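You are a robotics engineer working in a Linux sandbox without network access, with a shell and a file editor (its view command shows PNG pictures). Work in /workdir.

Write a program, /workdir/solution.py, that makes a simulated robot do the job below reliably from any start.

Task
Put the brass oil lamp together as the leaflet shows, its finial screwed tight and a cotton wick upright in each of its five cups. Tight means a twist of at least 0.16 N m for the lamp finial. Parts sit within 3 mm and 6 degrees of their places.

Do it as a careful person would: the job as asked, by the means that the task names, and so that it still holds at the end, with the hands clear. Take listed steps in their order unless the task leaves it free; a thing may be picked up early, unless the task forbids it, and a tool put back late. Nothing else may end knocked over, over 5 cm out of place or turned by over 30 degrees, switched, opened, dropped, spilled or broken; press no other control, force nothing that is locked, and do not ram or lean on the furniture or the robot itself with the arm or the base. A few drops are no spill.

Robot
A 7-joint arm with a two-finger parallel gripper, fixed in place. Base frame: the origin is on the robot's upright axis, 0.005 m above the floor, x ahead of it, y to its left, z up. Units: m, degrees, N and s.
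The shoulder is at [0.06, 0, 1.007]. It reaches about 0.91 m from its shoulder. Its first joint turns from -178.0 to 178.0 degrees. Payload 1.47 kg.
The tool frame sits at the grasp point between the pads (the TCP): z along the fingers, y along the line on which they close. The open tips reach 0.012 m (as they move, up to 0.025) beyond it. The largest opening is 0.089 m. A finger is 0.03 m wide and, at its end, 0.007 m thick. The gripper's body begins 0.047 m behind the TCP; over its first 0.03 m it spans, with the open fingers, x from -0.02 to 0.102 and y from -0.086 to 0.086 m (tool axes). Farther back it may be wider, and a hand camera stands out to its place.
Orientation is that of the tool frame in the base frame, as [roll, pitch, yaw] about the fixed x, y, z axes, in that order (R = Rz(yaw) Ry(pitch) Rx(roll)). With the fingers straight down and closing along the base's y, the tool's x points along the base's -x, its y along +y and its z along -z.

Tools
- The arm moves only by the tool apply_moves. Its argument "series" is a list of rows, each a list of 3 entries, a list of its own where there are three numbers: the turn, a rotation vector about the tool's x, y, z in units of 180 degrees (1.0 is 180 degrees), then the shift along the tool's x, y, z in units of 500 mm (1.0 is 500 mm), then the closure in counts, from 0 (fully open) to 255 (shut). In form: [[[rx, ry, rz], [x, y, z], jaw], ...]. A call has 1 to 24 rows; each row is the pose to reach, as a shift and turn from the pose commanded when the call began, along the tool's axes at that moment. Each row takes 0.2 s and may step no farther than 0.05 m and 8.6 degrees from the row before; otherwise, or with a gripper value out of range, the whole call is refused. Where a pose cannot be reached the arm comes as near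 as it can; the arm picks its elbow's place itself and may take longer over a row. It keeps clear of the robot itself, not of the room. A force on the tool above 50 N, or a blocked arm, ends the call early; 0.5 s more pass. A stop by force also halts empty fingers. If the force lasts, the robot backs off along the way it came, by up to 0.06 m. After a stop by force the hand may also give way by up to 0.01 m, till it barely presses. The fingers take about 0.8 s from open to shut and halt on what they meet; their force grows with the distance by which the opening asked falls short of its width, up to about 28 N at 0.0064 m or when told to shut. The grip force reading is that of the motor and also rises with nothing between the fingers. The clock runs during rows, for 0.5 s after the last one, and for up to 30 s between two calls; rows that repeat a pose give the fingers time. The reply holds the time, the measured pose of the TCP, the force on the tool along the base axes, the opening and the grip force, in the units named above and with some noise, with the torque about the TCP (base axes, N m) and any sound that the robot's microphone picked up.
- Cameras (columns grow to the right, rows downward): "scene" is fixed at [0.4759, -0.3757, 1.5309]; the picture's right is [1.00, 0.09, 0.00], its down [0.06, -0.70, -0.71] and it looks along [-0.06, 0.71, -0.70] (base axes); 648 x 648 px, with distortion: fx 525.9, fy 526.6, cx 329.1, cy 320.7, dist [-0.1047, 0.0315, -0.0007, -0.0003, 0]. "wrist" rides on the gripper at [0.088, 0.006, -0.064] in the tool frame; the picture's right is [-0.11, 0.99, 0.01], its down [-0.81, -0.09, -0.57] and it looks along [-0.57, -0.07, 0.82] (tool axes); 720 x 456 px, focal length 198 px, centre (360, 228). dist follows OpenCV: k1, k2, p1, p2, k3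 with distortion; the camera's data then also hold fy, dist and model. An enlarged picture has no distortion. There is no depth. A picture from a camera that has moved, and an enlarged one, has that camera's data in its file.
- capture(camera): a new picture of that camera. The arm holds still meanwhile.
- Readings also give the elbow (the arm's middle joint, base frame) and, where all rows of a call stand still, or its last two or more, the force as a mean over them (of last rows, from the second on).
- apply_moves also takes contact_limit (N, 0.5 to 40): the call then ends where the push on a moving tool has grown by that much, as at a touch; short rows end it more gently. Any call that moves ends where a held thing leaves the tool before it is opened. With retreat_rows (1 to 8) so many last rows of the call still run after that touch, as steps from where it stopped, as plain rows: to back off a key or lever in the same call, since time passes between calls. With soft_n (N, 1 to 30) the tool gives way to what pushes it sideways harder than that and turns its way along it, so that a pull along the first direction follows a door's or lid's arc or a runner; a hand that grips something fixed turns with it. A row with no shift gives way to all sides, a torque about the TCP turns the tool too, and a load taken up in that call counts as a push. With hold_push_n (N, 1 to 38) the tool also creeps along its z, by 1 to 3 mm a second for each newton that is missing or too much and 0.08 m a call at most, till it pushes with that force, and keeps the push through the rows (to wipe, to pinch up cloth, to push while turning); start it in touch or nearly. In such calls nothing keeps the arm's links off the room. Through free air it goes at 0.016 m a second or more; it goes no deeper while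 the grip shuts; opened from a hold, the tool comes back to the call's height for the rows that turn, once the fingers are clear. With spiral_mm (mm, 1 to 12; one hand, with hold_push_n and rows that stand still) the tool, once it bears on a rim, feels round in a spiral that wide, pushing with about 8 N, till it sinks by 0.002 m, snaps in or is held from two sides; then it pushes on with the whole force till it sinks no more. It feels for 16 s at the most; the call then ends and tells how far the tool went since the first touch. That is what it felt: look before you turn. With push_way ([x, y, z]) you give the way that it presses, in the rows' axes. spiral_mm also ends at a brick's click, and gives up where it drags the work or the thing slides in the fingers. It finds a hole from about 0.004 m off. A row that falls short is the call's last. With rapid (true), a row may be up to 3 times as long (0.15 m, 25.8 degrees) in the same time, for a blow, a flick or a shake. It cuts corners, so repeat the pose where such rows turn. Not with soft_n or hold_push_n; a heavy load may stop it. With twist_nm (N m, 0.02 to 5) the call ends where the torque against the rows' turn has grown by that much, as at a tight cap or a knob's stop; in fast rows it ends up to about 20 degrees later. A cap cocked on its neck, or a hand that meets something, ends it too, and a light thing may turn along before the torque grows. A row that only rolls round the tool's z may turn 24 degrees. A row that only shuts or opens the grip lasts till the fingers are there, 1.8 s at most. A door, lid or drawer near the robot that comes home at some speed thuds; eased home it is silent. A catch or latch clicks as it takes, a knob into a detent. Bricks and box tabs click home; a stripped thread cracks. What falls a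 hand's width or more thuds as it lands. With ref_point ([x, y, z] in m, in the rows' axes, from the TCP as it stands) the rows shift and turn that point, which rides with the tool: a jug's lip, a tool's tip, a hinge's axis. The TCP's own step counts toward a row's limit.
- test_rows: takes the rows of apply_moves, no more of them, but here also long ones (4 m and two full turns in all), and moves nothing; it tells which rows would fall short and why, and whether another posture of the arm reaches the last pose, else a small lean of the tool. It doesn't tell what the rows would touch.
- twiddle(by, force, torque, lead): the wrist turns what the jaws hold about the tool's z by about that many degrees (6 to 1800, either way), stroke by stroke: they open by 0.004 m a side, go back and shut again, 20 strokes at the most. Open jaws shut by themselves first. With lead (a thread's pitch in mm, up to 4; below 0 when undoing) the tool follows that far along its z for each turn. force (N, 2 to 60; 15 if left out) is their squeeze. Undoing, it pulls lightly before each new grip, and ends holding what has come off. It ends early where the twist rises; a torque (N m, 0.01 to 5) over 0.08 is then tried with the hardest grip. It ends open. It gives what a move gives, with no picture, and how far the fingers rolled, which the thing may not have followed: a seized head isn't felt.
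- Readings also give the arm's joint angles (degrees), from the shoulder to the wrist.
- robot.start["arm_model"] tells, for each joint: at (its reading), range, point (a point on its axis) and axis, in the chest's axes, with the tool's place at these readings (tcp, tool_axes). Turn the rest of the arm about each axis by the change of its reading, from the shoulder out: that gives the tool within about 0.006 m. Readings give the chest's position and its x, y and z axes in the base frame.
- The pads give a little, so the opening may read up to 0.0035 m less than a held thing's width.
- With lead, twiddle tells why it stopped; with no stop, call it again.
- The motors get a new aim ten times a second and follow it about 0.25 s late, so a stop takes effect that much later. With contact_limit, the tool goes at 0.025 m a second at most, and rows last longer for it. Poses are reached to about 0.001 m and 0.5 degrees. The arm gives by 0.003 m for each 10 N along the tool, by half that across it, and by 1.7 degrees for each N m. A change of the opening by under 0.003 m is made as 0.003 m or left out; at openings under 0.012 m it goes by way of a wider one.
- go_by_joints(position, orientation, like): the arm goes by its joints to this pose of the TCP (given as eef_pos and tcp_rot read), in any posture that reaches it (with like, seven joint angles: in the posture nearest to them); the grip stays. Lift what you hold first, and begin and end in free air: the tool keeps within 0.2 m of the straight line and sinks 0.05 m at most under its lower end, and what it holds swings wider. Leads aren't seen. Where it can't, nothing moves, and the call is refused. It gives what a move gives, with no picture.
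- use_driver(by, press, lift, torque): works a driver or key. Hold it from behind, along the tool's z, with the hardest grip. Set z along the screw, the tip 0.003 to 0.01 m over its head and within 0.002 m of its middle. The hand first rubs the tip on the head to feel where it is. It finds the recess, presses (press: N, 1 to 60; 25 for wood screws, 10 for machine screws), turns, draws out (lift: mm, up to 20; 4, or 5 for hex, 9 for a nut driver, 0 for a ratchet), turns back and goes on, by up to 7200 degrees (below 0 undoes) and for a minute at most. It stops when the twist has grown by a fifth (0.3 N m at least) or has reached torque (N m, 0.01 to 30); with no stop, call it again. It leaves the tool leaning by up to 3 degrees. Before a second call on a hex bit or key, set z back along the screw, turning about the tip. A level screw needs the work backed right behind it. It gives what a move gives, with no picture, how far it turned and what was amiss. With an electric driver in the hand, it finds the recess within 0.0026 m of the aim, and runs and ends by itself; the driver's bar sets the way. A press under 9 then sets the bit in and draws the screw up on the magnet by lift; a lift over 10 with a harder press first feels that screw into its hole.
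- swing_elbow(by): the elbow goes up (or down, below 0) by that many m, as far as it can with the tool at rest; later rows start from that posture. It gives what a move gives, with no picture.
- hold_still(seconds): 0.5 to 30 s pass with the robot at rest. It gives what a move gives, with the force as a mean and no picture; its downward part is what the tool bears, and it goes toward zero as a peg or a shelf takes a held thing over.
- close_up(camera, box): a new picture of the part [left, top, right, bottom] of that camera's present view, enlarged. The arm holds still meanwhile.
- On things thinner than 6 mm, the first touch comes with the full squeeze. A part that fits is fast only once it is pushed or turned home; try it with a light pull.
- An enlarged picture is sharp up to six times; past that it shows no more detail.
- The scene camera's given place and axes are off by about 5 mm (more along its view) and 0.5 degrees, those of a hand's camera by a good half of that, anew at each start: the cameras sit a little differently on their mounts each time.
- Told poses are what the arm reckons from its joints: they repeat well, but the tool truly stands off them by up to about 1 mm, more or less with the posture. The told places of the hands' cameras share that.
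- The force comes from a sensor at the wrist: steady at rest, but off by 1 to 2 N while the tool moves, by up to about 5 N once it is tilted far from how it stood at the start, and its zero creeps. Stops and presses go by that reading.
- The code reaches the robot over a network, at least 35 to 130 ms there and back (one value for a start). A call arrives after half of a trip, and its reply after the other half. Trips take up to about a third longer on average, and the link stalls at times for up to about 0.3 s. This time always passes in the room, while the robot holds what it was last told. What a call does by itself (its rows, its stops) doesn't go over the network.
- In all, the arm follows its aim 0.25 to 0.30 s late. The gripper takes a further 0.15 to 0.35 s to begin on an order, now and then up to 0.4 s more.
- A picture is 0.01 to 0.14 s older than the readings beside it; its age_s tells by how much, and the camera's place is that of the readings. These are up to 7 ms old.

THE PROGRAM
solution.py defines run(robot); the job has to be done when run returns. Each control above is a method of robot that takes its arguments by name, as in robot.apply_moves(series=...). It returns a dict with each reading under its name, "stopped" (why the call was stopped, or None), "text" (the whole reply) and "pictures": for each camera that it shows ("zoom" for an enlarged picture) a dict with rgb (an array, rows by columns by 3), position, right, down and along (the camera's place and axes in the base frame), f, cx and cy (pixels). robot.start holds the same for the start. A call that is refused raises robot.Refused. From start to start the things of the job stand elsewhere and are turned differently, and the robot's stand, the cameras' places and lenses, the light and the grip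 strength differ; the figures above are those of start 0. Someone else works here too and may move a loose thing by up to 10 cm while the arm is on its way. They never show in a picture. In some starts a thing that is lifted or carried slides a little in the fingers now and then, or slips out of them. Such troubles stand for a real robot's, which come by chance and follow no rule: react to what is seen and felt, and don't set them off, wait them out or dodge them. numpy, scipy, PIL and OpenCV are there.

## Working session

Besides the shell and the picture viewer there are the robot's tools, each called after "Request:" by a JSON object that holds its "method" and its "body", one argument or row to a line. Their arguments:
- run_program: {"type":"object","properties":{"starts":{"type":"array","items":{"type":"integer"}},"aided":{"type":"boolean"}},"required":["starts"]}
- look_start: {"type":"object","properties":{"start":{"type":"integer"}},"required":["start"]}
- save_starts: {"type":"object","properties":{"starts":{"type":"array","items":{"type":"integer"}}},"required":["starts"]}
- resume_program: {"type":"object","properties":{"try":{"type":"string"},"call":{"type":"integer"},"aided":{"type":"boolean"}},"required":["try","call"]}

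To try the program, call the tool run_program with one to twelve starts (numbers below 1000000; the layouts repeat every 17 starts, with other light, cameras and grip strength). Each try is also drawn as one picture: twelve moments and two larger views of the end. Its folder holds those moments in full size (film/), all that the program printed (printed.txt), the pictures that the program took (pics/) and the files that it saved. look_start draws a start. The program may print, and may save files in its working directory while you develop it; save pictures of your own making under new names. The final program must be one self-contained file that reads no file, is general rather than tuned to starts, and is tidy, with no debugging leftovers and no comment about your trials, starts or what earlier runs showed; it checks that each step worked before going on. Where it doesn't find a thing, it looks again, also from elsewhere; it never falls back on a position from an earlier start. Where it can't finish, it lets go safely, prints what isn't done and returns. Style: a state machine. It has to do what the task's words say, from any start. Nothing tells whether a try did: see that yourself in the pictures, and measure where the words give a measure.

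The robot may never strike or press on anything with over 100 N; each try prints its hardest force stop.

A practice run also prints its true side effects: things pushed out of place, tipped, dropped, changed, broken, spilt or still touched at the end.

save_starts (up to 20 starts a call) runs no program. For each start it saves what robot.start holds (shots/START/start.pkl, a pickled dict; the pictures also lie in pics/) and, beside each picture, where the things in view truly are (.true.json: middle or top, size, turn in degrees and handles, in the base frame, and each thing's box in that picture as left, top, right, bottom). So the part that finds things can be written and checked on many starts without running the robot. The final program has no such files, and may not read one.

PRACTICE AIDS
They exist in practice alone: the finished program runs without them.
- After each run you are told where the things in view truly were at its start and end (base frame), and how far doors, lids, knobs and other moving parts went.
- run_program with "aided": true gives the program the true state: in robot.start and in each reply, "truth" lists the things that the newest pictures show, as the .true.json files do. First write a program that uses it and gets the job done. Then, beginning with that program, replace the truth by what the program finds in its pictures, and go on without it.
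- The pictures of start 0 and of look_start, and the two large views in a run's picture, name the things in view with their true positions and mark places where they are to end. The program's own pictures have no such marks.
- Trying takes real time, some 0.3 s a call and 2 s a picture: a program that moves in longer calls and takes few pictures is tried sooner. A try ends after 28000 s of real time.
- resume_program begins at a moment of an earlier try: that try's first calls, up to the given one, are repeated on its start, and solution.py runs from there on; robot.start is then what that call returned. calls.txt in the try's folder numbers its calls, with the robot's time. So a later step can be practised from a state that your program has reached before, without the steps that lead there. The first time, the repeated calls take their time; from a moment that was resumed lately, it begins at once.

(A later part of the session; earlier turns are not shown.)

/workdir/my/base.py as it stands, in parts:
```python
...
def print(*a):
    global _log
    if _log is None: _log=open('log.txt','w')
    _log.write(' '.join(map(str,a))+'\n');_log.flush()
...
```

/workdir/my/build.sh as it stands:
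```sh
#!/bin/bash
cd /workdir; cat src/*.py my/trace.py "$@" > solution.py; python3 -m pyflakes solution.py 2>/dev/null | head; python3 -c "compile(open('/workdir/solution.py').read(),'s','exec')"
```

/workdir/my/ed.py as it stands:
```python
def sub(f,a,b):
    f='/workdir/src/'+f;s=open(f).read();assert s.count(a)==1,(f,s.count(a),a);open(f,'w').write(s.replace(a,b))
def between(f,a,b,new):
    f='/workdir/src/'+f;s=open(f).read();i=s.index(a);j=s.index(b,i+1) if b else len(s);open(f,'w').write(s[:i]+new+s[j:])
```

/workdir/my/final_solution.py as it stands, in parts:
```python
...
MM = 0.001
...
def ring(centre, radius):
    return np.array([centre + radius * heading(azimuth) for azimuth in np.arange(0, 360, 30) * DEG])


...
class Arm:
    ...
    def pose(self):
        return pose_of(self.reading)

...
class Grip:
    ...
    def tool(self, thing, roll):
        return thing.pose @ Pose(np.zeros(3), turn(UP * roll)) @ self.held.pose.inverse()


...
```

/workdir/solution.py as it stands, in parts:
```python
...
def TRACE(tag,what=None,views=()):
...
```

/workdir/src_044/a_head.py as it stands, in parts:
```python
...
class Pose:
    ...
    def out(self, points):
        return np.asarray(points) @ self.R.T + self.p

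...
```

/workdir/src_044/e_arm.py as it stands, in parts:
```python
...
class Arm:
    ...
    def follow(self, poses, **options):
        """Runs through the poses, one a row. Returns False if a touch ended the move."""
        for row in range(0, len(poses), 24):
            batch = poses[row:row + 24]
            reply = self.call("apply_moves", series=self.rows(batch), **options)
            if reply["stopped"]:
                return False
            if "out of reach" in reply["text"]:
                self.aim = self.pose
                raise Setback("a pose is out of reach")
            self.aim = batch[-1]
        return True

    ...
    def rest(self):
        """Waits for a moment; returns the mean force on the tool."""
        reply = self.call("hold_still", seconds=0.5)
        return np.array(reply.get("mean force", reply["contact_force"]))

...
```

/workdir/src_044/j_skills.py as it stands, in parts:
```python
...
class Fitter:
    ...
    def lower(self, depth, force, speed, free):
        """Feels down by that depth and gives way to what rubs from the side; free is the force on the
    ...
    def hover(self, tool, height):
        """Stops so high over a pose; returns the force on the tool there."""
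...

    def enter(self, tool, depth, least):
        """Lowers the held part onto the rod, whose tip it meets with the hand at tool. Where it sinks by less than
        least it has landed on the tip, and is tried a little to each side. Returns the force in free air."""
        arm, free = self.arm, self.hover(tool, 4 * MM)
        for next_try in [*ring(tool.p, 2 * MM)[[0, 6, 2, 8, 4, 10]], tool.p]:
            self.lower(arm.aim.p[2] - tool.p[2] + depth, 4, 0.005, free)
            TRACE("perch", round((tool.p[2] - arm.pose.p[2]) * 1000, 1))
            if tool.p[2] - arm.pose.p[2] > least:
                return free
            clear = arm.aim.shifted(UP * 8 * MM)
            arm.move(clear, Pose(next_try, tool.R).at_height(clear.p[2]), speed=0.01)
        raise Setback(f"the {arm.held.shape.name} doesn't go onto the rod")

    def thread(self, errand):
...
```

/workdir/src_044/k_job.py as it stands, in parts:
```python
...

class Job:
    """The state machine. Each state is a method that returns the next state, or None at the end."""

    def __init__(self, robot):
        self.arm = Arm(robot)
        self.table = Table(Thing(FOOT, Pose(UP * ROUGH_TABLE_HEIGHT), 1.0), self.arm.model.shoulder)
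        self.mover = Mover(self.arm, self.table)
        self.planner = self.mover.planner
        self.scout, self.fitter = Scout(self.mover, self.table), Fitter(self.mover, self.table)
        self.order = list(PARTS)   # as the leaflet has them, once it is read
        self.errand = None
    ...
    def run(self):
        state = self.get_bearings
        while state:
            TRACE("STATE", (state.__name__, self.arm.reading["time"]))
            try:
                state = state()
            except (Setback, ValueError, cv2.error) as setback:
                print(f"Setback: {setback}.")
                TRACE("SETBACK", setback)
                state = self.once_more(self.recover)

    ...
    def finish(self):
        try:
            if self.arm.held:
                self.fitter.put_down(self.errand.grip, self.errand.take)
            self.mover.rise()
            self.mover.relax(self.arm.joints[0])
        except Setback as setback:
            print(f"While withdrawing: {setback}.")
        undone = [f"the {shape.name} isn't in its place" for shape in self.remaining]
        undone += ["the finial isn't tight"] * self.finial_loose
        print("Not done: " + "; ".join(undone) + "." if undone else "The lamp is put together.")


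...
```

View /tmp/a.jpg

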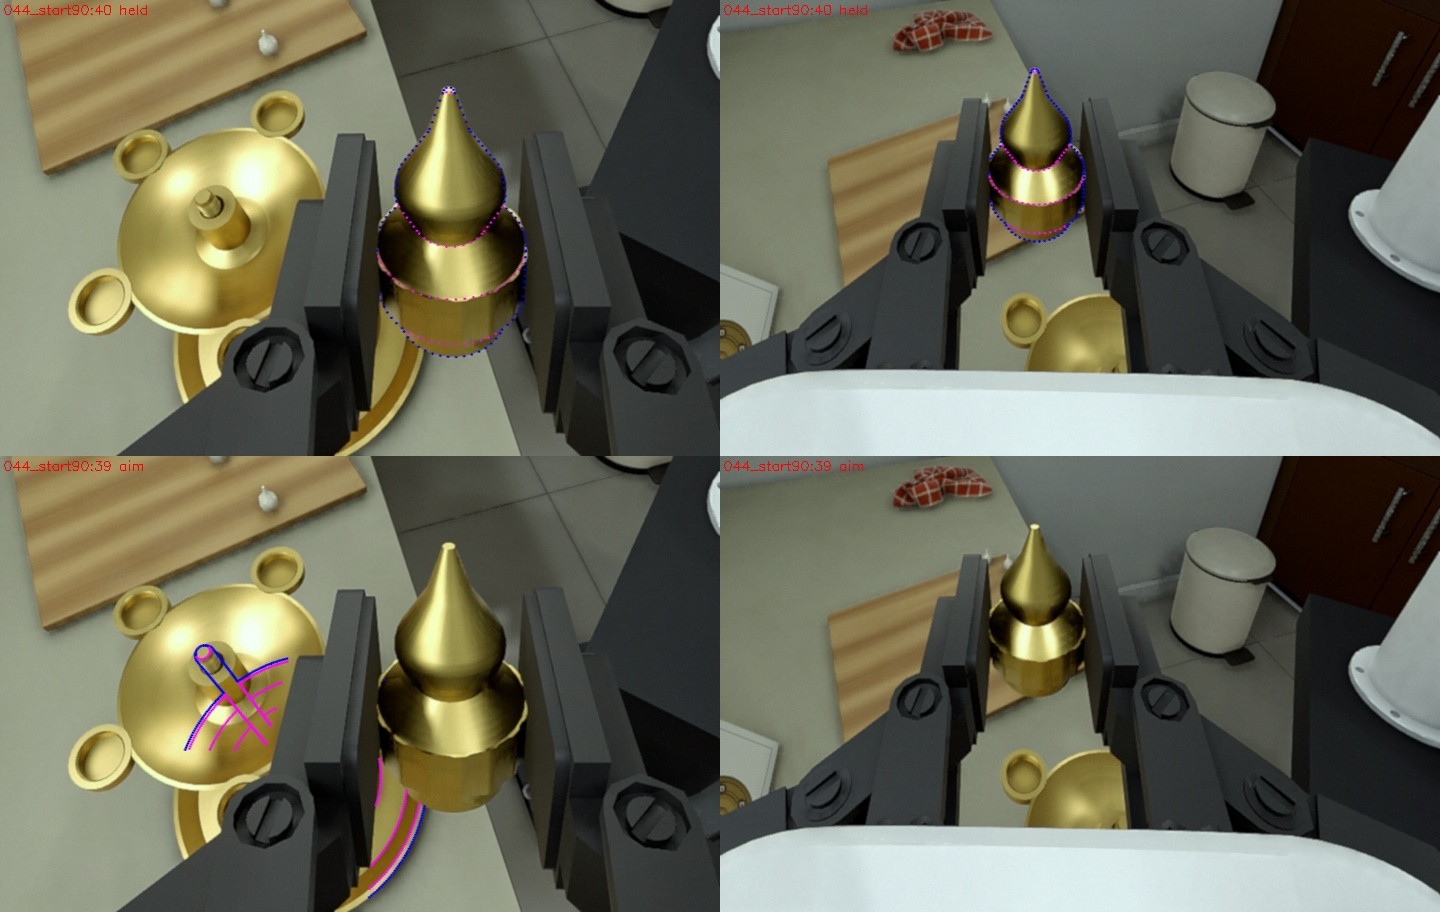

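```bash
cd /workdir; python3 - <<'E'
exec(open('my/ed.py').read())
between('j_skills.py','''    def enter(self''','''            clear = arm.aim''','''    def enter(self, tool, depth, least):
        """Lowers the held part onto the rod, whose tip it should meet with the hand at tool. It is on once it sinks
        by least, or well below an earlier landing; till then it is tried a little to each side. Returns the force
        in free air."""
        arm, free = self.arm, self.hover(tool, 4 * MM)
        for next_try in [*ring(tool.p, 2 * MM)[[0, 6, 2, 8, 4, 10]], tool.p]:
            self.lower(arm.aim.p[2] - tool.p[2] + depth, 4, 0.005, free)
            sunk = tool.p[2] - arm.pose.p[2]
            TRACE("perch", round(sunk * 1000, 1))
            if sunk > least:
                return free
            least = min(least, sunk + 3.5 * MM)
''')
sub('k_job.py','''            except (Setback, ValueError, cv2.error) as setback:
''','''            except MISHAPS as setback:
''')
sub('k_job.py','''        except Setback as setback:
            print(f"While''','''        except MISHAPS as setback:
            print(f"While''')
sub('k_job.py','''

class Job:''','''MISHAPS = (Setback, ValueError, cv2.error)     # the last two come from pictures that nothing can be fitted to


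class Job:''')
E
sed -n 1,10p src/k_job.py; python3 my/final.py; cp my/final_solution.py solution.py; grep -n -i -E "open\(|pickle|truth|start [0-9]|run [0-9]|trial|debug" solution.py
```

```text
# ---------------------------------------------------------------- the job

MOST_ATTEMPTS = 12             # detours and setbacks for one part
DETOUR_COST = 5                # of putting a part down and taking it anew, in the planner's measure
MISHAPS = (Setback, ValueError, cv2.error)     # the last two come from pictures that nothing can be fitted to


class Job:
    """The state machine. Each state is a method that returns the next state, or None at the end."""

unused __matmul__ 89
2257 lines
```

Request:
{"method": "run_program", "body": {
  "starts": [120,121,122,123,124,125,126,127,128,129,130,131]
}}

```text
start 120: the program ran to its end; ended at 1052 s after 694 calls; force stops 0; side effects: none; picture: runs/045_start120/film.png
truly, at the start (base frame, m): lamp foot middle [0.346, 0.354, 0.853], turned 43.0 degrees; lamp bell middle [0.157, 0.659, 0.766], turned 75.0 degrees; wide lamp collar middle [0.107, 0.401, 0.756], turned -131.0 degrees; lamp vase middle [0.23, 0.555, 0.777], turned 11.0 degrees; narrow lamp collar middle [0.154, 0.543, 0.756], turned -178.0 degrees; lamp neck middle [0.171, 0.418, 0.764], turned -47.0 degrees; lamp oil dish middle [0.605, 0.265, 0.767], turned -10.0 degrees; cotton wick middle [0.494, 0.297, 0.763], turned 100.0 degrees; cotton wick middle [0.496, 0.09, 0.763], turned 82.0 degrees; cotton wick middle [0.563, 0.128, 0.763], turned 35.0 degrees; cotton wick middle [0.444, 0.153, 0.763], turned -91.0 degrees; cotton wick middle [0.547, 0.168, 0.763], turned -95.0 degrees; lamp finial middle [0.009, 0.585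, 0.763], turned 126.0 degrees; lamp wick board middle [0.561, 0.204, 0.742], turned -38.0 degrees
truly, at the end (base frame, m): lamp foot middle [0.346, 0.354, 0.853], turned 43.0 degrees; lamp bell middle [0.346, 0.354, 0.784], turned 99.0 degrees; wide lamp collar middle [0.345, 0.354, 0.809], turned 178.0 degrees; lamp vase middle [0.346, 0.354, 0.845], turned -11.0 degrees; narrow lamp collar middle [0.346, 0.354, 0.881], turned 153.0 degrees; lamp neck middle [0.346, 0.354, 0.904], turned -72.0 degrees; lamp oil dish middle [0.345, 0.36, 0.938], turned 12.0 degrees; cotton wick middle [0.397, 0.385, 0.949], turned 115.0 degrees; cotton wick middle [0.333, 0.413, 0.949], turned 157.0 degrees; cotton wick middle [0.391, 0.316, 0.949], turned 63.0 degrees; cotton wick middle [0.289, 0.36, 0.949], turned -94.0 degrees; cotton wick middle [0.323, 0.302, 0.949], turned -67.0 degrees; lamp finial middle [0.346, 0.354, 0.984], turned -102.0 degrees; lamp wick board middle [0.561, 0.204, 0.742], turned -38.0 degrees
Setback: the fingers missed the neck.
Setback: the finial isn't where it was.
The lamp is put together.

start 121: the program ran to its end; ended at 1012 s after 678 calls; force stops 0; side effects: none; picture: runs/045_start121/film.png
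truly, at the start (base frame, m): lamp foot middle [0.491, 0.051, 0.847], turned -136.0 degrees; lamp bell middle [0.579, 0.328, 0.769], turned -169.0 degrees; wide lamp collar middle [0.305, 0.263, 0.761], turned -169.0 degrees; lamp vase middle [0.365, 0.221, 0.779], turned -171.0 degrees; narrow lamp collar middle [0.27, 0.347, 0.749], turned -174.0 degrees; lamp neck middle [0.524, 0.419, 0.768], turned -13.0 degrees; lamp oil dish middle [0.531, -0.175, 0.77], turned -4.0 degrees; cotton wick middle [0.359, -0.085, 0.755], turned -46.0 degrees; cotton wick middle [0.343, -0.229, 0.767], turned -44.0 degrees; cotton wick middle [0.444, -0.283, 0.767], turned 168.0 degrees; cotton wick middle [0.302, -0.107, 0.748], turned -166.0 degrees; cotton wick middle [0.517, -0.286, 0.767], turned 30.0 degrees; lamp finial middle [0.404, 0.398, 0.767], turned -133.0 degrees; lamp stem board middle [0.443, 0.304, 0.748], turned -89.0 degrees; oil lamp leaflet middle [0.751, 0.018, 0.869], turned -92.0 degrees; lamp wick board middle [0.471, -0.222, 0.748], turned -81.0 degrees
truly, at the end (base frame, m): lamp foot middle [0.492, 0.051, 0.847], turned -136.0 degrees; lamp bell middle [0.492, 0.051, 0.785], turned -115.0 degrees; wide lamp collar middle [0.492, 0.051, 0.808], turned 143.0 degrees; lamp vase middle [0.492, 0.051, 0.84], turned 159.0 degrees; narrow lamp collar middle [0.492, 0.052, 0.873], turned 132.0 degrees; lamp neck middle [0.492, 0.051, 0.894], turned -25.0 degrees; lamp oil dish middle [0.488, 0.052, 0.924], turned 72.0 degrees; cotton wick middle [0.462, 0.008, 0.934], turned -63.0 degrees; cotton wick middle [0.443, 0.067, 0.934], turned -2.0 degrees; cotton wick middle [0.543, 0.067, 0.934], turned -146.0 degrees; cotton wick middle [0.492, 0.105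, 0.934], turned -87.0 degrees; cotton wick middle [0.524, 0.008, 0.934], turned 19.0 degrees; lamp finial middle [0.492, 0.051, 0.965], turned 154.0 degrees; lamp stem board middle [0.443, 0.304, 0.748], turned -89.0 degrees
The lamp is put together.

start 122: the program ran to its end; ended at 1002 s after 698 calls; force stops 0; side effects: none; picture: runs/045_start122/film.png
truly, at the start (base frame, m): lamp foot middle [0.335, 0.369, 0.854], turned 31.0 degrees; lamp bell middle [0.173, 0.618, 0.776], turned 174.0 degrees; wide lamp collar middle [0.161, 0.466, 0.767], turned -127.0 degrees; lamp vase middle [0.333, 0.679, 0.765], turned 148.0 degrees; narrow lamp collar middle [0.192, 0.724, 0.767], turned -69.0 degrees; lamp neck middle [0.076, 0.611, 0.774], turned -77.0 degrees; lamp oil dish middle [0.567, 0.191, 0.777], turned -1.0 degrees; cotton wick middle [0.429, 0.272, 0.761], turned 44.0 degrees; cotton wick middle [0.418, 0.023, 0.774], turned -27.0 degrees; cotton wick middle [0.5, -0.007, 0.774], turned -42.0 degrees; cotton wick middle [0.315, 0.121, 0.761], turned 19.0 degrees; cotton wick middle [0.425, 0.102, 0.774], turned -147.0 degrees; lamp finial middle [0.045, 0.478, 0.774], turned 150.0 degrees; oil lamp leaflet middle [0.518, 0.537, 0.88], turned -48.0 degrees; lamp wick board middle [0.508, 0.14, 0.754], turned -56.0 degrees; lamp stem board middle [0.151, 0.545, 0.754], turned -54.0 degrees
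truly, at the end (base frame, m): lamp foot middle [0.335, 0.369, 0.854], turned 31.0 degrees; lamp bell middle [0.335, 0.369, 0.792], turned -173.0 degrees; wide lamp collar middle [0.335, 0.369, 0.815], turned -133.0 degrees; lamp vase middle [0.335, 0.368, 0.847], turned 125.0 degrees; narrow lamp collar middle [0.334, 0.369, 0.88], turned -105.0 degrees; lamp neck middle [0.335, 0.369, 0.901], turned -96.0 degrees; lamp oil dish middle [0.332, 0.374, 0.932], turned 30.0 degrees; cotton wick middle [0.284, 0.359, 0.942], turned 81.0 degrees; cotton wick middle [0.328, 0.318, 0.942], turned 38.0 degrees; cotton wick middle [0.371, 0.409, 0.942], turned -1.0 degrees; cotton wick middle [0.307, 0.416, 0.942], turned 106.0 degrees; cotton wick middle [0.382, 0.347, 0.942], turned -27.0 degrees; lamp finial middle [0.335, 0.369, 0.973], turned 10.0 degrees; lamp wick board middle [0.508, 0.14, 0.754], turned -56.0 degrees; oil lamp leaflet middle [0.518, 0.537, 0.88], turned -48.0 degrees
The lamp is put together.

start 123: the program ran to its end; ended at 1066 s after 728 calls; force stops 0; side effects: none; picture: runs/045_start123/film.png
truly, at the start (base frame, m): lamp foot middle [0.458, 0.007, 0.843], turned 64.0 degrees; lamp bell middle [0.495, 0.418, 0.764], turned 64.0 degrees; wide lamp collar middle [0.464, 0.262, 0.755], turned 121.0 degrees; lamp vase middle [0.401, 0.364, 0.774], turned 96.0 degrees; narrow lamp collar middle [0.617, 0.356, 0.755], turned 60.0 degrees; lamp neck middle [0.391, 0.423, 0.762], turned 35.0 degrees; lamp oil dish middle [0.475, -0.186, 0.765], turned 177.0 degrees; cotton wick middle [0.444, -0.11, 0.762], turned -39.0 degrees; cotton wick middle [0.247, -0.091, 0.743], turned 84.0 degrees; cotton wick middle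 [0.335, -0.277, 0.762], turned 17.0 degrees; cotton wick middle [0.284, -0.16, 0.762], turned 160.0 degrees; cotton wick middle [0.372, -0.255, 0.762], turned 151.0 degrees; lamp finial middle [0.309, 0.273, 0.762], turned -145.0 degrees; lamp stem board middle [0.469, 0.32, 0.742], turned -87.0 degrees; oil lamp leaflet middle [0.752, 0.045, 0.862], turned -86.0 degrees
truly, at the end (base frame, m): lamp foot middle [0.459, 0.007, 0.843], turned 64.0 degrees; lamp bell middle [0.459, 0.007, 0.78], turned -38.0 degrees; wide lamp collar middle [0.459, 0.007, 0.803], turned 108.0 degrees; lamp vase middle [0.459, 0.007, 0.836], turned 30.0 degrees; narrow lamp collar middle [0.459, 0.007, 0.869], turned 24.0 degrees; lamp neck middle [0.459, 0.007, 0.89], turned -25.0 degrees; lamp oil dish middle [0.457, 0.002, 0.921], turned 156.0 degrees; cotton wick middle [0.437, -0.044, 0.931], turned -82.0 degrees; cotton wick middle [0.506, 0.035, 0.931], turned -124.0 degrees; cotton wick middle [0.449, 0.058, 0.931], turned 6.0 degrees; cotton wick middle [0.5, -0.029, 0.931], turned 160.0 degrees; cotton wick middle [0.407, 0.013, 0.931], turned 138.0 degrees; lamp finial middle [0.459, 0.007, 0.963], turned -166.0 degrees; lamp wick board middle [0.409, -0.219, 0.742], turned -96.0 degrees
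The lamp is put together.

start 124: the program ran to its end; ended at 1077 s after 698 calls; force stops 0; side effects: none; picture: runs/045_start124/film.png
truly, at the start (base frame, m): lamp foot middle [0.298, 0.388, 0.858], turned -131.0 degrees; lamp bell middle [0.205, 0.685, 0.772], turned 83.0 degrees; wide lamp collar middle [0.02, 0.624, 0.762], turned 107.0 degrees; lamp vase middle [0.135, 0.769, 0.783], turned 100.0 degrees; narrow lamp collar middle [0.001, 0.562, 0.759], turned -151.0 degrees; lamp neck middle [0.17, 0.583, 0.77], turned 2.0 degrees; lamp oil dish middle [0.601, 0.277, 0.773], turned 8.0 degrees; cotton wick middle [0.458, 0.215, 0.77], turned 8.0 degrees; cotton wick middle [0.578, 0.055, 0.77], turned 31.0 degrees; cotton wick middle [0.615, 0.06, 0.77], turned 153.0 degrees; cotton wick middle [0.536, 0.194, 0.77], turned 161.0 degrees; cotton wick middle [0.575, 0.147, 0.77], turned -166.0 degrees; lamp finial middle [0.376, 0.638, 0.754], turned 78.0 degrees; lamp stem board middle [0.167, 0.626, 0.749], turned -38.0 degrees
truly, at the end (base frame, m): lamp foot middle [0.298, 0.388, 0.858], turned -131.0 degrees; lamp bell middle [0.298, 0.387, 0.79], turned 93.0 degrees; wide lamp collar middle [0.298, 0.388, 0.815], turned 54.0 degrees; lamp vase middle [0.298, 0.387, 0.85], turned 117.0 degrees; narrow lamp collar middle [0.298, 0.388, 0.886], turned 165.0 degrees; lamp neck middle [0.298, 0.387, 0.909], turned -26.0 degrees; lamp oil dish middle [0.294, 0.391, 0.942], turned 48.0 degrees; cotton wick middle [0.311, 0.331, 0.953], turned 65.0 degrees; cotton wick middle [0.249, 0.359, 0.953], turned 71.0 degrees; cotton wick middle [0.321, 0.44, 0.953], turned -160.0 degrees; cotton wick middle [0.254, 0.426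, 0.953], turned -87.0 degrees; cotton wick middle [0.356, 0.381, 0.953], turned -158.0 degrees; lamp finial middle [0.298, 0.388, 0.986], turned 124.0 degrees; lamp wick board middle [0.576, 0.212, 0.749], turned -32.0 degrees
Setback: a part slipped out of the fingers.
The lamp is put together.

start 125: the program ran to its end; ended at 1140 s after 764 calls; force stops 0; side effects: none; picture: runs/045_start125/film.png
truly, at the start (base frame, m): lamp foot middle [0.392, 0.37, 0.853], turned 55.0 degrees; lamp bell middle [0.21, 0.661, 0.765], turned 21.0 degrees; wide lamp collar middle [0.319, 0.496, 0.755], turned -96.0 degrees; lamp vase middle [0.161, 0.565, 0.775], turned -103.0 degrees; narrow lamp collar middle [0.235, 0.58, 0.755], turned -88.0 degrees; lamp neck middle [0.21, 0.443, 0.762], turned 2.0 degrees; lamp oil dish middle [0.708, 0.224, 0.766], turned -163.0 degrees; cotton wick middle [0.618, 0.367, 0.75], turned 67.0 degrees; cotton wick middle [0.529, 0.096, 0.762], turned 148.0 degrees; cotton wick middle [0.65, 0.049, 0.762], turned -12.0 degrees; cotton wick middle [0.442, 0.177, 0.75], turned 25.0 degrees; cotton wick middle [0.751, 0.109, 0.762], turned -115.0 degrees; lamp finial middle [0.074, 0.573, 0.746], turned -111.0 degrees; lamp wick board middle [0.657, 0.171, 0.741], turned -41.0 degrees; lamp stem board middle [0.262, 0.572, 0.741], turned -38.0 degrees; oil lamp leaflet middle [0.623, 0.656, 0.867], turned -36.0 degrees
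truly, at the end (base frame, m): lamp foot middle [0.392, 0.37, 0.853], turned 55.0 degrees; lamp bell middle [0.393, 0.369, 0.784], turned 56.0 degrees; wide lamp collar middle [0.393, 0.37, 0.809], turned -115.0 degrees; lamp vase middle [0.393, 0.369, 0.846], turned -133.0 degrees; narrow lamp collar middle [0.392, 0.369, 0.882], turned -116.0 degrees; lamp neck middle [0.393, 0.369, 0.906], turned -36.0 degrees; lamp oil dish middle [0.398, 0.371, 0.94], turned -70.0 degrees; cotton wick middle [0.431, 0.322, 0.951], turned 22.0 degrees; cotton wick middle [0.36, 0.321, 0.951], turned 177.0 degrees; cotton wick middle [0.391, 0.429, 0.951], turned 57.0 degrees; cotton wick middle [0.336, 0.386, 0.951], turned 2.0 degrees; cotton wick middle [0.449, 0.39, 0.951], turned -80.0 degrees; lamp finial middle [0.392, 0.37, 0.986], turned -125.0 degrees; lamp wick board middle [0.657, 0.171, 0.741], turned -41.0 degrees
Setback: the wick isn't where it was.
The lamp is put together.

start 126: the program ran to its end; ended at 957 s after 672 calls; force stops 0; side effects: none; picture: runs/045_start126/film.png
truly, at the start (base frame, m): lamp foot middle [0.505, 0.019, 0.85], turned -109.0 degrees; lamp bell middle [0.616, 0.176, 0.763], turned -7.0 degrees; wide lamp collar middle [0.329, 0.308, 0.759], turned 112.0 degrees; lamp vase middle [0.534, 0.291, 0.779], turned -162.0 degrees; narrow lamp collar middle [0.468, 0.291, 0.759], turned -135.0 degrees; lamp neck middle [0.402, 0.233, 0.767], turned -149.0 degrees; lamp oil dish middle [0.533, -0.25, 0.769], turned 120.0 degrees; cotton wick middle [0.588, -0.1, 0.754], turned -177.0 degrees; cotton wick middle [0.322, -0.322, 0.746], turned -77.0 degrees; cotton wick middle [0.558, -0.359, 0.766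], turned 133.0 degrees; cotton wick middle [0.332, -0.216, 0.766], turned 98.0 degrees; cotton wick middle [0.488, -0.391, 0.766], turned 128.0 degrees; lamp finial middle [0.368, 0.402, 0.766], turned -103.0 degrees; lamp stem board middle [0.476, 0.32, 0.746], turned -92.0 degrees; oil lamp leaflet middle [0.768, 0.088, 0.864], turned -90.0 degrees
truly, at the end (base frame, m): lamp foot middle [0.505, 0.019, 0.85], turned -109.0 degrees; lamp bell middle [0.505, 0.018, 0.785], turned 19.0 degrees; wide lamp collar middle [0.505, 0.018, 0.809], turned 66.0 degrees; lamp vase middle [0.505, 0.019, 0.843], turned 169.0 degrees; narrow lamp collar middle [0.505, 0.019, 0.877], turned -166.0 degrees; lamp neck middle [0.505, 0.019, 0.898], turned 163.0 degrees; lamp oil dish middle [0.5, 0.018, 0.93], turned 94.0 degrees; cotton wick middle [0.451, 0.014, 0.941], turned -128.0 degrees; cotton wick middle [0.547, 0.055, 0.941], turned -63.0 degrees; cotton wick middle [0.485, 0.068, 0.941], turned 100.0 degrees; cotton wick middle [0.493, -0.036, 0.941], turned 49.0 degrees; cotton wick middle [0.553, -0.01, 0.941], turned 150.0 degrees; lamp finial middle [0.505, 0.019, 0.973], turned 51.0 degrees; lamp stem board middle [0.476, 0.32, 0.746], turned -92.0 degrees; oil lamp leaflet middle [0.768, 0.088, 0.864], turned -90.0 degrees
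Setback: the bell isn't where it was.
Setback: a part slipped out of the fingers.
The lamp is put together.

start 127: the program ran to its end; ended at 925 s after 652 calls; force stops 0; side effects: none; picture: runs/045_start127/film.png
truly, at the start (base frame, m): lamp foot middle [0.351, 0.243, 0.846], turned 31.0 degrees; lamp bell middle [0.126, 0.325, 0.768], turned -50.0 degrees; wide lamp collar middle [0.171, 0.375, 0.759], turned 36.0 degrees; lamp vase middle [0.296, 0.52, 0.777], turned -141.0 degrees; narrow lamp collar middle [0.113, 0.559, 0.759], turned 108.0 degrees; lamp neck middle [0.219, 0.582, 0.766], turned 6.0 degrees; lamp oil dish middle [0.605, 0.223, 0.769], turned -85.0 degrees; cotton wick middle [0.512, 0.326, 0.753], turned 97.0 degrees; cotton wick middle [0.512, 0.005, 0.765], turned -85.0 degrees; cotton wick middle [0.595, 0.063, 0.765], turned -169.0 degrees; cotton wick middle [0.461, 0.019, 0.753], turned 128.0 degrees; cotton wick middle [0.504, 0.042, 0.765], turned -67.0 degrees; lamp finial middle [0.084, 0.501, 0.765], turned -19.0 degrees; lamp wick board middle [0.576, 0.133, 0.745], turned -39.0 degrees
truly, at the end (base frame, m): lamp foot middle [0.351, 0.243, 0.846], turned 31.0 degrees; lamp bell middle [0.352, 0.243, 0.783], turned -69.0 degrees; wide lamp collar middle [0.351, 0.244, 0.806], turned 18.0 degrees; lamp vase middle [0.351, 0.243, 0.839], turned -165.0 degrees; narrow lamp collar middle [0.351, 0.244, 0.872], turned 71.0 degrees; lamp neck middle [0.351, 0.244, 0.893], turned -35.0 degrees; lamp oil dish middle [0.356, 0.246, 0.924], turned -54.0 degrees; cotton wick middle [0.336, 0.293, 0.934], turned 80.0 degrees; cotton wick middle [0.396, 0.275, 0.934], turned -48.0 degrees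; cotton wick middle [0.3, 0.243, 0.934], turned -167.0 degrees; cotton wick middle [0.335, 0.194, 0.934], turned 155.0 degrees; cotton wick middle [0.396, 0.211, 0.934], turned -15.0 degrees; lamp finial middle [0.351, 0.243, 0.965], turned 0.0 degrees; lamp stem board middle [0.147, 0.486, 0.745], turned -51.0 degrees; oil lamp leaflet middle [0.554, 0.564, 0.87], turned -52.0 degrees
Setback: the fingers missed the finial.
The lamp is put together.

start 128: the program ran to its end; ended at 961 s after 647 calls; force stops 0; side effects: none; picture: runs/045_start128/film.png
truly, at the start (base frame, m): lamp foot middle [0.339, 0.352, 0.862], turned 110.0 degrees; lamp bell middle [0.371, 0.624, 0.769], turned -141.0 degrees; wide lamp collar middle [0.252, 0.546, 0.759], turned -60.0 degrees; lamp vase middle [0.291, 0.602, 0.78], turned -161.0 degrees; narrow lamp collar middle [0.327, 0.719, 0.759], turned 31.0 degrees; lamp neck middle [0.111, 0.58, 0.767], turned 128.0 degrees; lamp oil dish middle [0.568, 0.215, 0.77], turned -168.0 degrees; cotton wick middle [0.505, 0.292, 0.755], turned 141.0 degrees; cotton wick middle [0.479, 0.149, 0.766], turned 30.0 degrees; cotton wick middle [0.561, 0.046, 0.766], turned -66.0 degrees; cotton wick middle [0.678, 0.242, 0.766], turned -102.0 degrees; cotton wick middle [0.582, 0.066, 0.766], turned -174.0 degrees; lamp finial middle [0.204, 0.687, 0.766], turned 65.0 degrees; lamp wick board middle [0.561, 0.157, 0.745], turned -58.0 degrees; lamp stem board middle [0.248, 0.587, 0.745], turned -61.0 degrees
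truly, at the end (base frame, m): lamp foot middle [0.338, 0.352, 0.862], turned 110.0 degrees; lamp bell middle [0.339, 0.352, 0.79], turned -147.0 degrees; wide lamp collar middle [0.338, 0.352, 0.817], turned -119.0 degrees; lamp vase middle [0.338, 0.352, 0.854], turned 178.0 degrees; narrow lamp collar middle [0.339, 0.351, 0.892], turned 35.0 degrees; lamp neck middle [0.338, 0.352, 0.916], turned 80.0 degrees; lamp oil dish middle [0.342, 0.347, 0.952], turned -144.0 degrees; cotton wick middle [0.375, 0.302, 0.963], turned 147.0 degrees; cotton wick middle [0.28, 0.371, 0.963], turned 20.0 degrees; cotton wick middle [0.338, 0.412, 0.963], turned -17.0 degrees; cotton wick middle [0.395, 0.37, 0.963], turned -70.0 degrees; cotton wick middle [0.302, 0.303, 0.963], turned -108.0 degrees; lamp finial middle [0.338, 0.352, 0.999], turned 82.0 degrees; lamp wick board middle [0.561, 0.157, 0.745], turned -58.0 degrees
Setback: the wick doesn't go into its cup.
The lamp is put together.

start 129: the program ran to its end; ended at 945 s after 597 calls; force stops 0; side effects: none; picture: runs/045_start129/film.png
truly, at the start (base frame, m): lamp foot middle [0.411, 0.002, 0.863], turned 146.0 degrees; lamp bell middle [0.582, 0.341, 0.777], turned -126.0 degrees; wide lamp collar middle [0.357, 0.209, 0.767], turned -17.0 degrees; lamp vase middle [0.531, 0.257, 0.787], turned 87.0 degrees; narrow lamp collar middle [0.426, 0.196, 0.767], turned -164.0 degrees; lamp neck middle [0.456, 0.245, 0.775], turned 110.0 degrees; lamp oil dish middle [0.484, -0.249, 0.778], turned -81.0 degrees; cotton wick middle [0.356, -0.138, 0.774], turned 51.0 degrees; cotton wick middle [0.567, -0.154, 0.774], turned 99.0 degrees; cotton wick middle [0.5, -0.349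, 0.774], turned -26.0 degrees; cotton wick middle [0.322, -0.293, 0.774], turned 118.0 degrees; cotton wick middle [0.348, -0.345, 0.774], turned 61.0 degrees; lamp finial middle [0.407, 0.392, 0.774], turned 38.0 degrees; lamp stem board middle [0.499, 0.286, 0.753], turned -93.0 degrees; lamp wick board middle [0.443, -0.263, 0.753], turned -94.0 degrees
truly, at the end (base frame, m): lamp foot middle [0.411, 0.002, 0.863], turned 146.0 degrees; lamp bell middle [0.41, 0.003, 0.795], turned -175.0 degrees; wide lamp collar middle [0.41, 0.003, 0.82], turned -120.0 degrees; lamp vase middle [0.411, 0.002, 0.855], turned 52.0 degrees; narrow lamp collar middle [0.411, 0.003, 0.89], turned 166.0 degrees; lamp neck middle [0.411, 0.003, 0.913], turned 80.0 degrees; lamp oil dish middle [0.416, 0.0, 0.946], turned -114.0 degrees; cotton wick middle [0.355, -0.011, 0.957], turned 27.0 degrees; cotton wick middle [0.463, -0.019, 0.957], turned 111.0 degrees; cotton wick middle [0.45, 0.047, 0.957], turned 42.0 degrees; cotton wick middle [0.405, -0.056, 0.957], turned 81.0 degrees; cotton wick middle [0.383, 0.052, 0.957], turned 59.0 degrees; lamp finial middle [0.411, 0.002, 0.99], turned -1.0 degrees; lamp stem board middle [0.499, 0.286, 0.753], turned -93.0 degrees
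The lamp is put together.

start 130: the program ran to its end; ended at 1023 s after 736 calls; force stops 0; side effects: none; picture: runs/045_start130/film.png
truly, at the start (base frame, m): lamp foot middle [0.425, -0.127, 0.844], turned -117.0 degrees; lamp bell middle [0.43, 0.259, 0.765], turned 120.0 degrees; wide lamp collar middle [0.278, 0.174, 0.75], turned 76.0 degrees; lamp vase middle [0.51, 0.195, 0.775], turned -173.0 degrees; narrow lamp collar middle [0.558, 0.074, 0.756], turned 108.0 degrees; lamp neck middle [0.354, 0.187, 0.763], turned 143.0 degrees; lamp oil dish middle [0.506, -0.474, 0.766], turned 178.0 degrees; cotton wick middle [0.398, -0.279, 0.762], turned -105.0 degrees; cotton wick middle [0.554, -0.314, 0.762], turned -87.0 degrees; cotton wick middle [0.394, -0.387, 0.762], turned 173.0 degrees; cotton wick middle [0.261, -0.353, 0.762], turned -143.0 degrees; cotton wick middle [0.312, -0.456, 0.762], turned 8.0 degrees; lamp finial middle [0.338, 0.121, 0.762], turned 111.0 degrees; lamp stem board middle [0.449, 0.154, 0.742], turned -92.0 degrees; oil lamp leaflet middle [0.716, -0.121, 0.861], turned -107.0 degrees
truly, at the end (base frame, m): lamp foot middle [0.426, -0.127, 0.844], turned -118.0 degrees; lamp bell middle [0.426, -0.127, 0.781], turned 65.0 degrees; wide lamp collar middle [0.426, -0.127, 0.804], turned 29.0 degrees; lamp vase middle [0.426, -0.126, 0.837], turned 147.0 degrees; narrow lamp collar middle [0.425, -0.127, 0.87], turned 63.0 degrees; lamp neck middle [0.426, -0.126, 0.891], turned 89.0 degrees; lamp oil dish middle [0.424, -0.132, 0.923], turned 168.0 degrees; cotton wick middle [0.403, -0.078, 0.932], turned -75.0 degrees; cotton wick middle [0.414, -0.18, 0.932], turned -51.0 degrees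; cotton wick middle [0.373, -0.132, 0.932], turned -140.0 degrees; cotton wick middle [0.466, -0.091, 0.932], turned -52.0 degrees; cotton wick middle [0.472, -0.154, 0.932], turned 51.0 degrees; lamp finial middle [0.426, -0.127, 0.964], turned 129.0 degrees; lamp wick board middle [0.406, -0.376, 0.742], turned -107.0 degrees
Setback: a part slipped out of the fingers.
Setback: the fingers missed the narrow collar.
The lamp is put together.

start 131: the program ran to its end; ended at 1677 s after 1746 calls; force stops 0; side effects: samai bell on the floor; picture: runs/045_start131/film.png
truly, at the start (base frame, m): lamp foot middle [0.331, 0.276, 0.864], turned -19.0 degrees; lamp bell middle [0.246, 0.604, 0.775], turned 156.0 degrees; wide lamp collar middle [0.171, 0.585, 0.765], turned -130.0 degrees; lamp vase middle [0.354, 0.48, 0.786], turned 151.0 degrees; narrow lamp collar middle [0.07, 0.551, 0.765], turned -114.0 degrees; lamp neck middle [0.079, 0.412, 0.773], turned -151.0 degrees; lamp oil dish middle [0.588, 0.151, 0.776], turned -37.0 degrees; cotton wick middle [0.511, 0.232, 0.772], turned -146.0 degrees; cotton wick middle [0.496, -0.075, 0.772], turned -110.0 degrees; cotton wick middle [0.504, 0.049, 0.772], turned 150.0 degrees; cotton wick middle [0.402, 0.061, 0.772], turned -131.0 degrees; cotton wick middle [0.519, 0.008, 0.772], turned -98.0 degrees; lamp finial middle [0.063, 0.516, 0.772], turned 34.0 degrees; oil lamp leaflet middle [0.59, 0.521, 0.875], turned -33.0 degrees; lamp stem board middle [0.195, 0.497, 0.752], turned -61.0 degrees
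truly, at the end (base frame, m): lamp foot middle [0.308, 0.259, 0.864], turned -19.0 degrees; lamp bell middle [0.223, 0.381, 0.027], turned 39.0 degrees; wide lamp collar middle [0.171, 0.585, 0.765], turned -130.0 degrees; lamp vase middle [0.354, 0.48, 0.786], turned 151.0 degrees; narrow lamp collar middle [0.07, 0.551, 0.765], turned -114.0 degrees; lamp neck middle [0.079, 0.412, 0.773], turned -151.0 degrees; lamp oil dish middle [0.588, 0.151, 0.776], turned -37.0 degrees; cotton wick middle [0.511, 0.231, 0.772], turned -146.0 degrees; cotton wick middle [0.497, -0.075, 0.772], turned -110.0 degrees; cotton wick middle [0.505, 0.049, 0.772], turned 150.0 degrees; cotton wick middle [0.431, 0.064, 0.765], turned -58.0 degrees; cotton wick middle [0.519, 0.008, 0.772], turned -98.0 degrees; lamp finial middle [0.065, 0.513, 0.772], turned -55.0 degrees
Setback: a part slipped out of the fingers.
Setback: a part slipped out of the fingers.
Setback: the bell isn't where it was.
Setback: go_by_joints was refused: it found no way there; nothing moved.
Setback: the bell isn't to be seen.
Setback: the bell isn't where it was.
Setback: the fingers missed the bell.
Setback: the bell isn't where it was.
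Setback: the bell isn't to be seen.
Setback: the bell isn't to be seen.
Setback: the bell isn't where it was.
Not done: the bell isn't in its place; the wide collar isn't in its place; the vase isn't in its place; the narrow collar isn't in its place; the neck isn't in its place; the oil dish isn't in its place; the finial isn't in its place; the wick isn't in its place; the wick isn't in its place; the wick isn't in its place; the wick isn't in its place; the wick isn't in its place.
```

View /workdir/runs/045_start131/film.png

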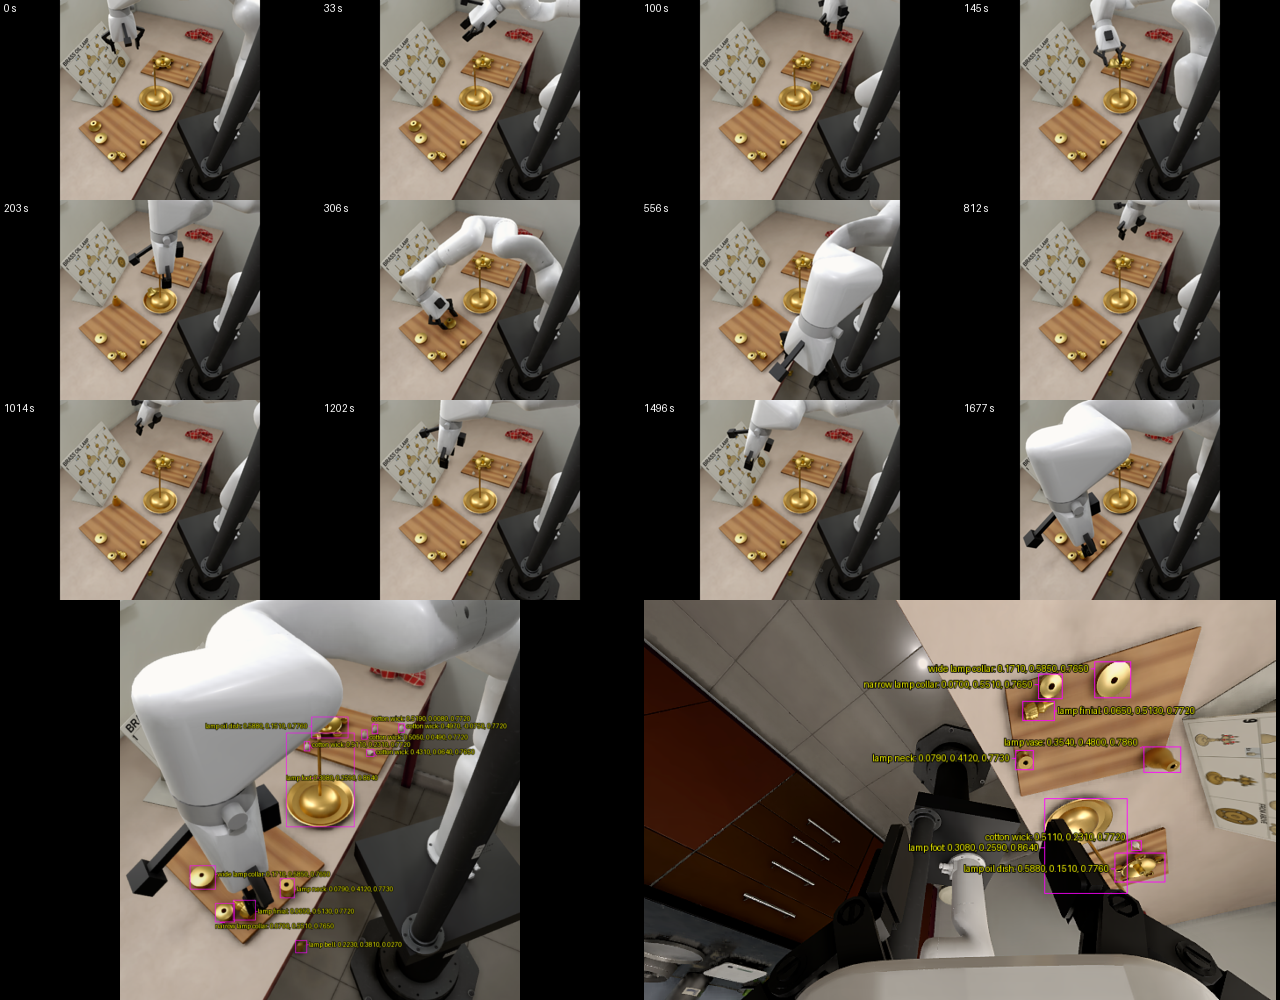

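```bash
cd /workdir; cp solution.py my/final_045.py; ls runs/045_start131 runs/045_start131/film; ls runs/045_start131/pics | wc -l; grep -n -i -E "left the tool|stopp|thud|sound" runs/045_start131/calls.txt | cut -c1-250 | head -30; sed -n 80,84p runs/045_start131/calls.txt | cut -c1-250
```

```text
runs/045_start131:
calls.txt
film
film.png
pics
printed.txt
solution.py

runs/045_start131/film:
00_0s.png
01_33s.png
02_100s.png
03_145s.png
04_203s.png
05_306s.png
06_556s.png
07_812s.png
08_1014s.png
09_1202s.png
10_1496s.png
11_1677s.png
2584
80 55.6 s close_up
81 55.7 s close_up
82 55.7 s close_up
83 55.8 s close_up
84 55.8 s close_up
```

```bash
cd /workdir; bash my/build.sh; grep -v close_up runs/045_start131/calls.txt | awk '$2>195 && $2<400' | tr '\n' ';' | sed 's/apply_moves/am/g; s/go_by_joints/gj/g; s/hold_still/hs/g; s/ s / /g'; ls runs/045_start131/pics | head -5; df -h . | tail -1
```

```text
206 197.2 gj;207 198.2 hs;212 198.7 capture;217 202.0 gj;218 203.0 hs;223 205.2 gj;224 206.2 hs;237 209.3 gj;238 210.3 hs;251 215.4 gj;252 216.4 hs;265 219.7 gj;266 220.8 hs;279 246.0 gj;280 247.7 am;281 249.7 am;282 250.7 hs;284 254.2 am;285 255.4 am;286 257.1 am;287 258.6 am;288 260.6 am;289 262.8 am;290 264.7 am;291 265.8 hs;293 266.9 am;294 268.3 am;295 269.3 hs;296 271.8 am;297 273.0 am;298 274.6 am;299 276.5 am;300 277.9 gj;301 278.9 hs;306 281.6 gj;307 282.6 hs;312 285.1 gj;313 286.1 hs;323 289.0 gj;324 290.0 hs;331 297.8 gj;332 299.8 am;333 301.8 am;334 302.8 hs;336 306.3 am;337 307.5 am;338 309.4 am;339 310.9 am;340 312.9 am;341 314.9 am;342 316.1 am;343 317.2 hs;345 318.6 am;346 319.6 hs;348 321.0 am;349 322.6 am;350 324.0 gj;351 325.1 hs;356 327.7 gj;357 328.8 hs;362 330.7 gj;363 331.7 hs;370 334.4 gj;371 335.4 hs;378 348.0 gj;379 349.1 am;380 351.1 am;381 352.1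 hs;383 353.1 am;384 355.0 am;385 358.6 gj;386 359.6 hs;391 362.1 gj;392 363.2 hs;397 365.7 gj;398 366.8 hs;405 368.9 gj;406 369.9 hs;413 392.2 gj;414 393.3 hs;427 396.6 gj;428 397.6 hs;000_scene.json
000_scene.png
000_wrist.json
000_wrist.png
001_scene.json
/dev/vda        252G   18G   64G  23% /
```

```bash
cd /workdir; ls runs/045_start131/pics | grep png | grep -v zoom | awk -F_ '$1>=100 && $1<=330' | tr '\n' ' ' | sed 's/_wrist.png/w/g; s/_scene.png/s/g'; echo; cat runs/045_start131/pics/001_scene.json | head -c 700; echo; ls runs/045_start131/pics | grep png | sed 's/.*_//' | sort | uniq -c
```

```text
236w 
{"position": [-0.3268, 0.4618, 1.5302], "right": [-0.3265, -0.9452, 0.0], "down": [-0.6905, 0.2385, -0.6828], "along": [0.6454, -0.223, -0.7306], "f": 633.1, "cx": 334.8, "cy": 307.3, "fy": 633.1, "dist": [-0.0784, 0.0189, -0.0007, -0.0012, 0], "model": "radial", "age_s": 0.037}
      2 scene.png
      5 wrist.png
   1285 zoom.png
```

Request:
{"method": "run_program", "body": {
  "starts": [131]
}}

```text
start 131: the program ran to its end; ended at 870 s after 603 calls; force stops 0; side effects: none; picture: runs/046_start131/film.png
truly, at the start (base frame, m): lamp foot middle [0.331, 0.276, 0.864], turned -19.0 degrees; lamp bell middle [0.246, 0.604, 0.775], turned 156.0 degrees; wide lamp collar middle [0.171, 0.585, 0.765], turned -130.0 degrees; lamp vase middle [0.354, 0.48, 0.786], turned 151.0 degrees; narrow lamp collar middle [0.07, 0.551, 0.765], turned -114.0 degrees; lamp neck middle [0.079, 0.412, 0.773], turned -151.0 degrees; lamp oil dish middle [0.588, 0.151, 0.776], turned -37.0 degrees; cotton wick middle [0.511, 0.232, 0.772], turned -146.0 degrees; cotton wick middle [0.496, -0.075, 0.772], turned -110.0 degrees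; cotton wick middle [0.504, 0.049, 0.772], turned 150.0 degrees; cotton wick middle [0.402, 0.061, 0.772], turned -131.0 degrees; cotton wick middle [0.519, 0.008, 0.772], turned -98.0 degrees; lamp finial middle [0.063, 0.516, 0.772], turned 34.0 degrees; oil lamp leaflet middle [0.59, 0.521, 0.875], turned -33.0 degrees; lamp stem board middle [0.195, 0.497, 0.752], turned -61.0 degrees
truly, at the end (base frame, m): lamp foot middle [0.331, 0.276, 0.864], turned -19.0 degrees; lamp bell middle [0.331, 0.276, 0.795], turned 109.0 degrees; wide lamp collar middle [0.331, 0.276, 0.82], turned -161.0 degrees; lamp vase middle [0.332, 0.275, 0.857], turned 139.0 degrees; narrow lamp collar middle [0.331, 0.275, 0.893], turned 144.0 degrees; lamp neck middle [0.331, 0.276, 0.916], turned 119.0 degrees; lamp oil dish middle [0.332, 0.281, 0.951], turned -6.0 degrees; cotton wick middle [0.292, 0.233, 0.961], turned -126.0 degrees; cotton wick middle [0.39, 0.288, 0.961], turned -69.0 degrees; cotton wick middle [0.338, 0.334, 0.961], turned -152.0 degrees; cotton wick middle [0.362, 0.224, 0.961], turned 170.0 degrees; cotton wick middle [0.279, 0.3, 0.961], turned -50.0 degrees; lamp finial middle [0.331, 0.276, 0.996], turned -165.0 degrees; lamp stem board middle [0.195, 0.497, 0.752], turned -61.0 degrees
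The lamp is put together.
```

```bash
cd /workdir; cat > my/pics.py <<'E'
import sys,glob,cv2,numpy as np
r=sys.argv[1];n=0;M={}
for l in open(f'/workdir/runs/{r}/calls.txt'):
    w=l.split()
    if len(w)>3 and w[3] in('close_up','capture'): n+=1;M[int(w[0])]=(n,w[1])
ims=[]
for c in map(int,sys.argv[2:]):
    n,t=M[c];im=cv2.resize(cv2.imread(glob.glob(f'/workdir/runs/{r}/pics/{n:03d}_*.png')[0]),(480,304));cv2.putText(im,f'call {c} t={t}',(4,16),0,.55,(0,0,255),2);ims.append(im)
while len(ims)%3: ims.append(0*ims[0])
cv2.imwrite('/tmp/a.jpg',np.vstack([np.hstack(ims[i:i+3]) for i in range(0,len(ims),3)]))
E
python3 - <<'E'
prev=None;out=[]
for l in open('/workdir/runs/045_start131/calls.txt'):
    w=l.split()
    if len(w)<4 or not w[0].isdigit(): continue
    if 55<float(w[1])<200:
        k={'apply_moves':'am','go_by_joints':'gj','hold_still':'hs','close_up':'cu'}.get(w[3],w[3])
        if k=='cu' and prev=='cu': continue
        out.append(f'{w[0]} {w[1]} {k}');prev=k
print(';'.join(out))
E
python3 my/pics.py 045_start131 283 292 335 344 382 212
```

```text
77 55.5 hs;78 55.5 cu;90 58.1 gj;91 59.2 hs;92 59.2 cu;104 79.3 gj;105 80.7 am;106 82.8 am;107 83.8 hs;108 83.9 cu;109 87.3 am;110 88.5 am;111 90.4 am;112 92.0 am;113 94.1 am;114 96.7 am;115 98.3 am;116 100.3 gj;117 101.3 hs;118 101.3 cu;122 103.9 gj;123 104.9 hs;124 105.0 cu;128 106.7 gj;129 107.8 hs;130 107.8 cu;136 109.7 gj;137 110.7 hs;138 110.7 cu;147 115.9 gj;148 116.8 am;149 118.8 am;150 119.8 hs;151 119.9 cu;152 123.3 am;153 124.5 am;154 126.5 am;155 128.1 am;156 130.0 am;157 132.2 am;158 133.5 am;159 134.5 hs;160 134.6 cu;161 135.7 am;162 136.8 hs;163 136.8 cu;165 138.3 am;166 139.3 am;167 140.9 am;168 141.9 hs;169 145.5 am;170 150.8 am;171 154.7 am;172 155.7 hs;173 157.2 am;174 158.3 hs;175 159.2 am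;176 160.7 am;177 161.8 hs;178 162.7 am;179 164.2 am;180 165.3 hs;181 166.2 am;182 167.6 am;183 168.6 hs;184 169.6 am;185 170.9 am;186 172.0 hs;187 172.9 am;188 174.4 am;189 175.5 hs;190 176.4 am;191 177.9 am;192 178.9 hs;193 179.9 am;194 181.2 am;195 182.3 hs;196 183.2 am;197 184.5 am;198 185.6 hs;199 186.5 am;200 188.0 am;201 189.0 hs;202 190.0 am;203 191.2 am;204 192.7 am;205 194.7 am;206 197.2 gj;207 198.2 hs;208 198.2 cu;212 198.7 capture;213 198.8 cuTraceback (most recent call last):
  File "/workdir/my/pics.py", line 8, in <module>
    n,t=M[c];im=cv2.resize(cv2.imread(glob.glob(f'/workdir/runs/{r}/pics/{n:03d}_*.png')[0]),(480,304));cv2.putText(im,f'call {c} t={t}',(4,16),0,.55,(0,0,255),2);ims.append(im)
                                      ~~~~~~~~~~~~~~~~~~~~~~~~~~~~~~~~~~~~~~~~~~~~~~~~~~^^^
IndexError: list index out of range
```

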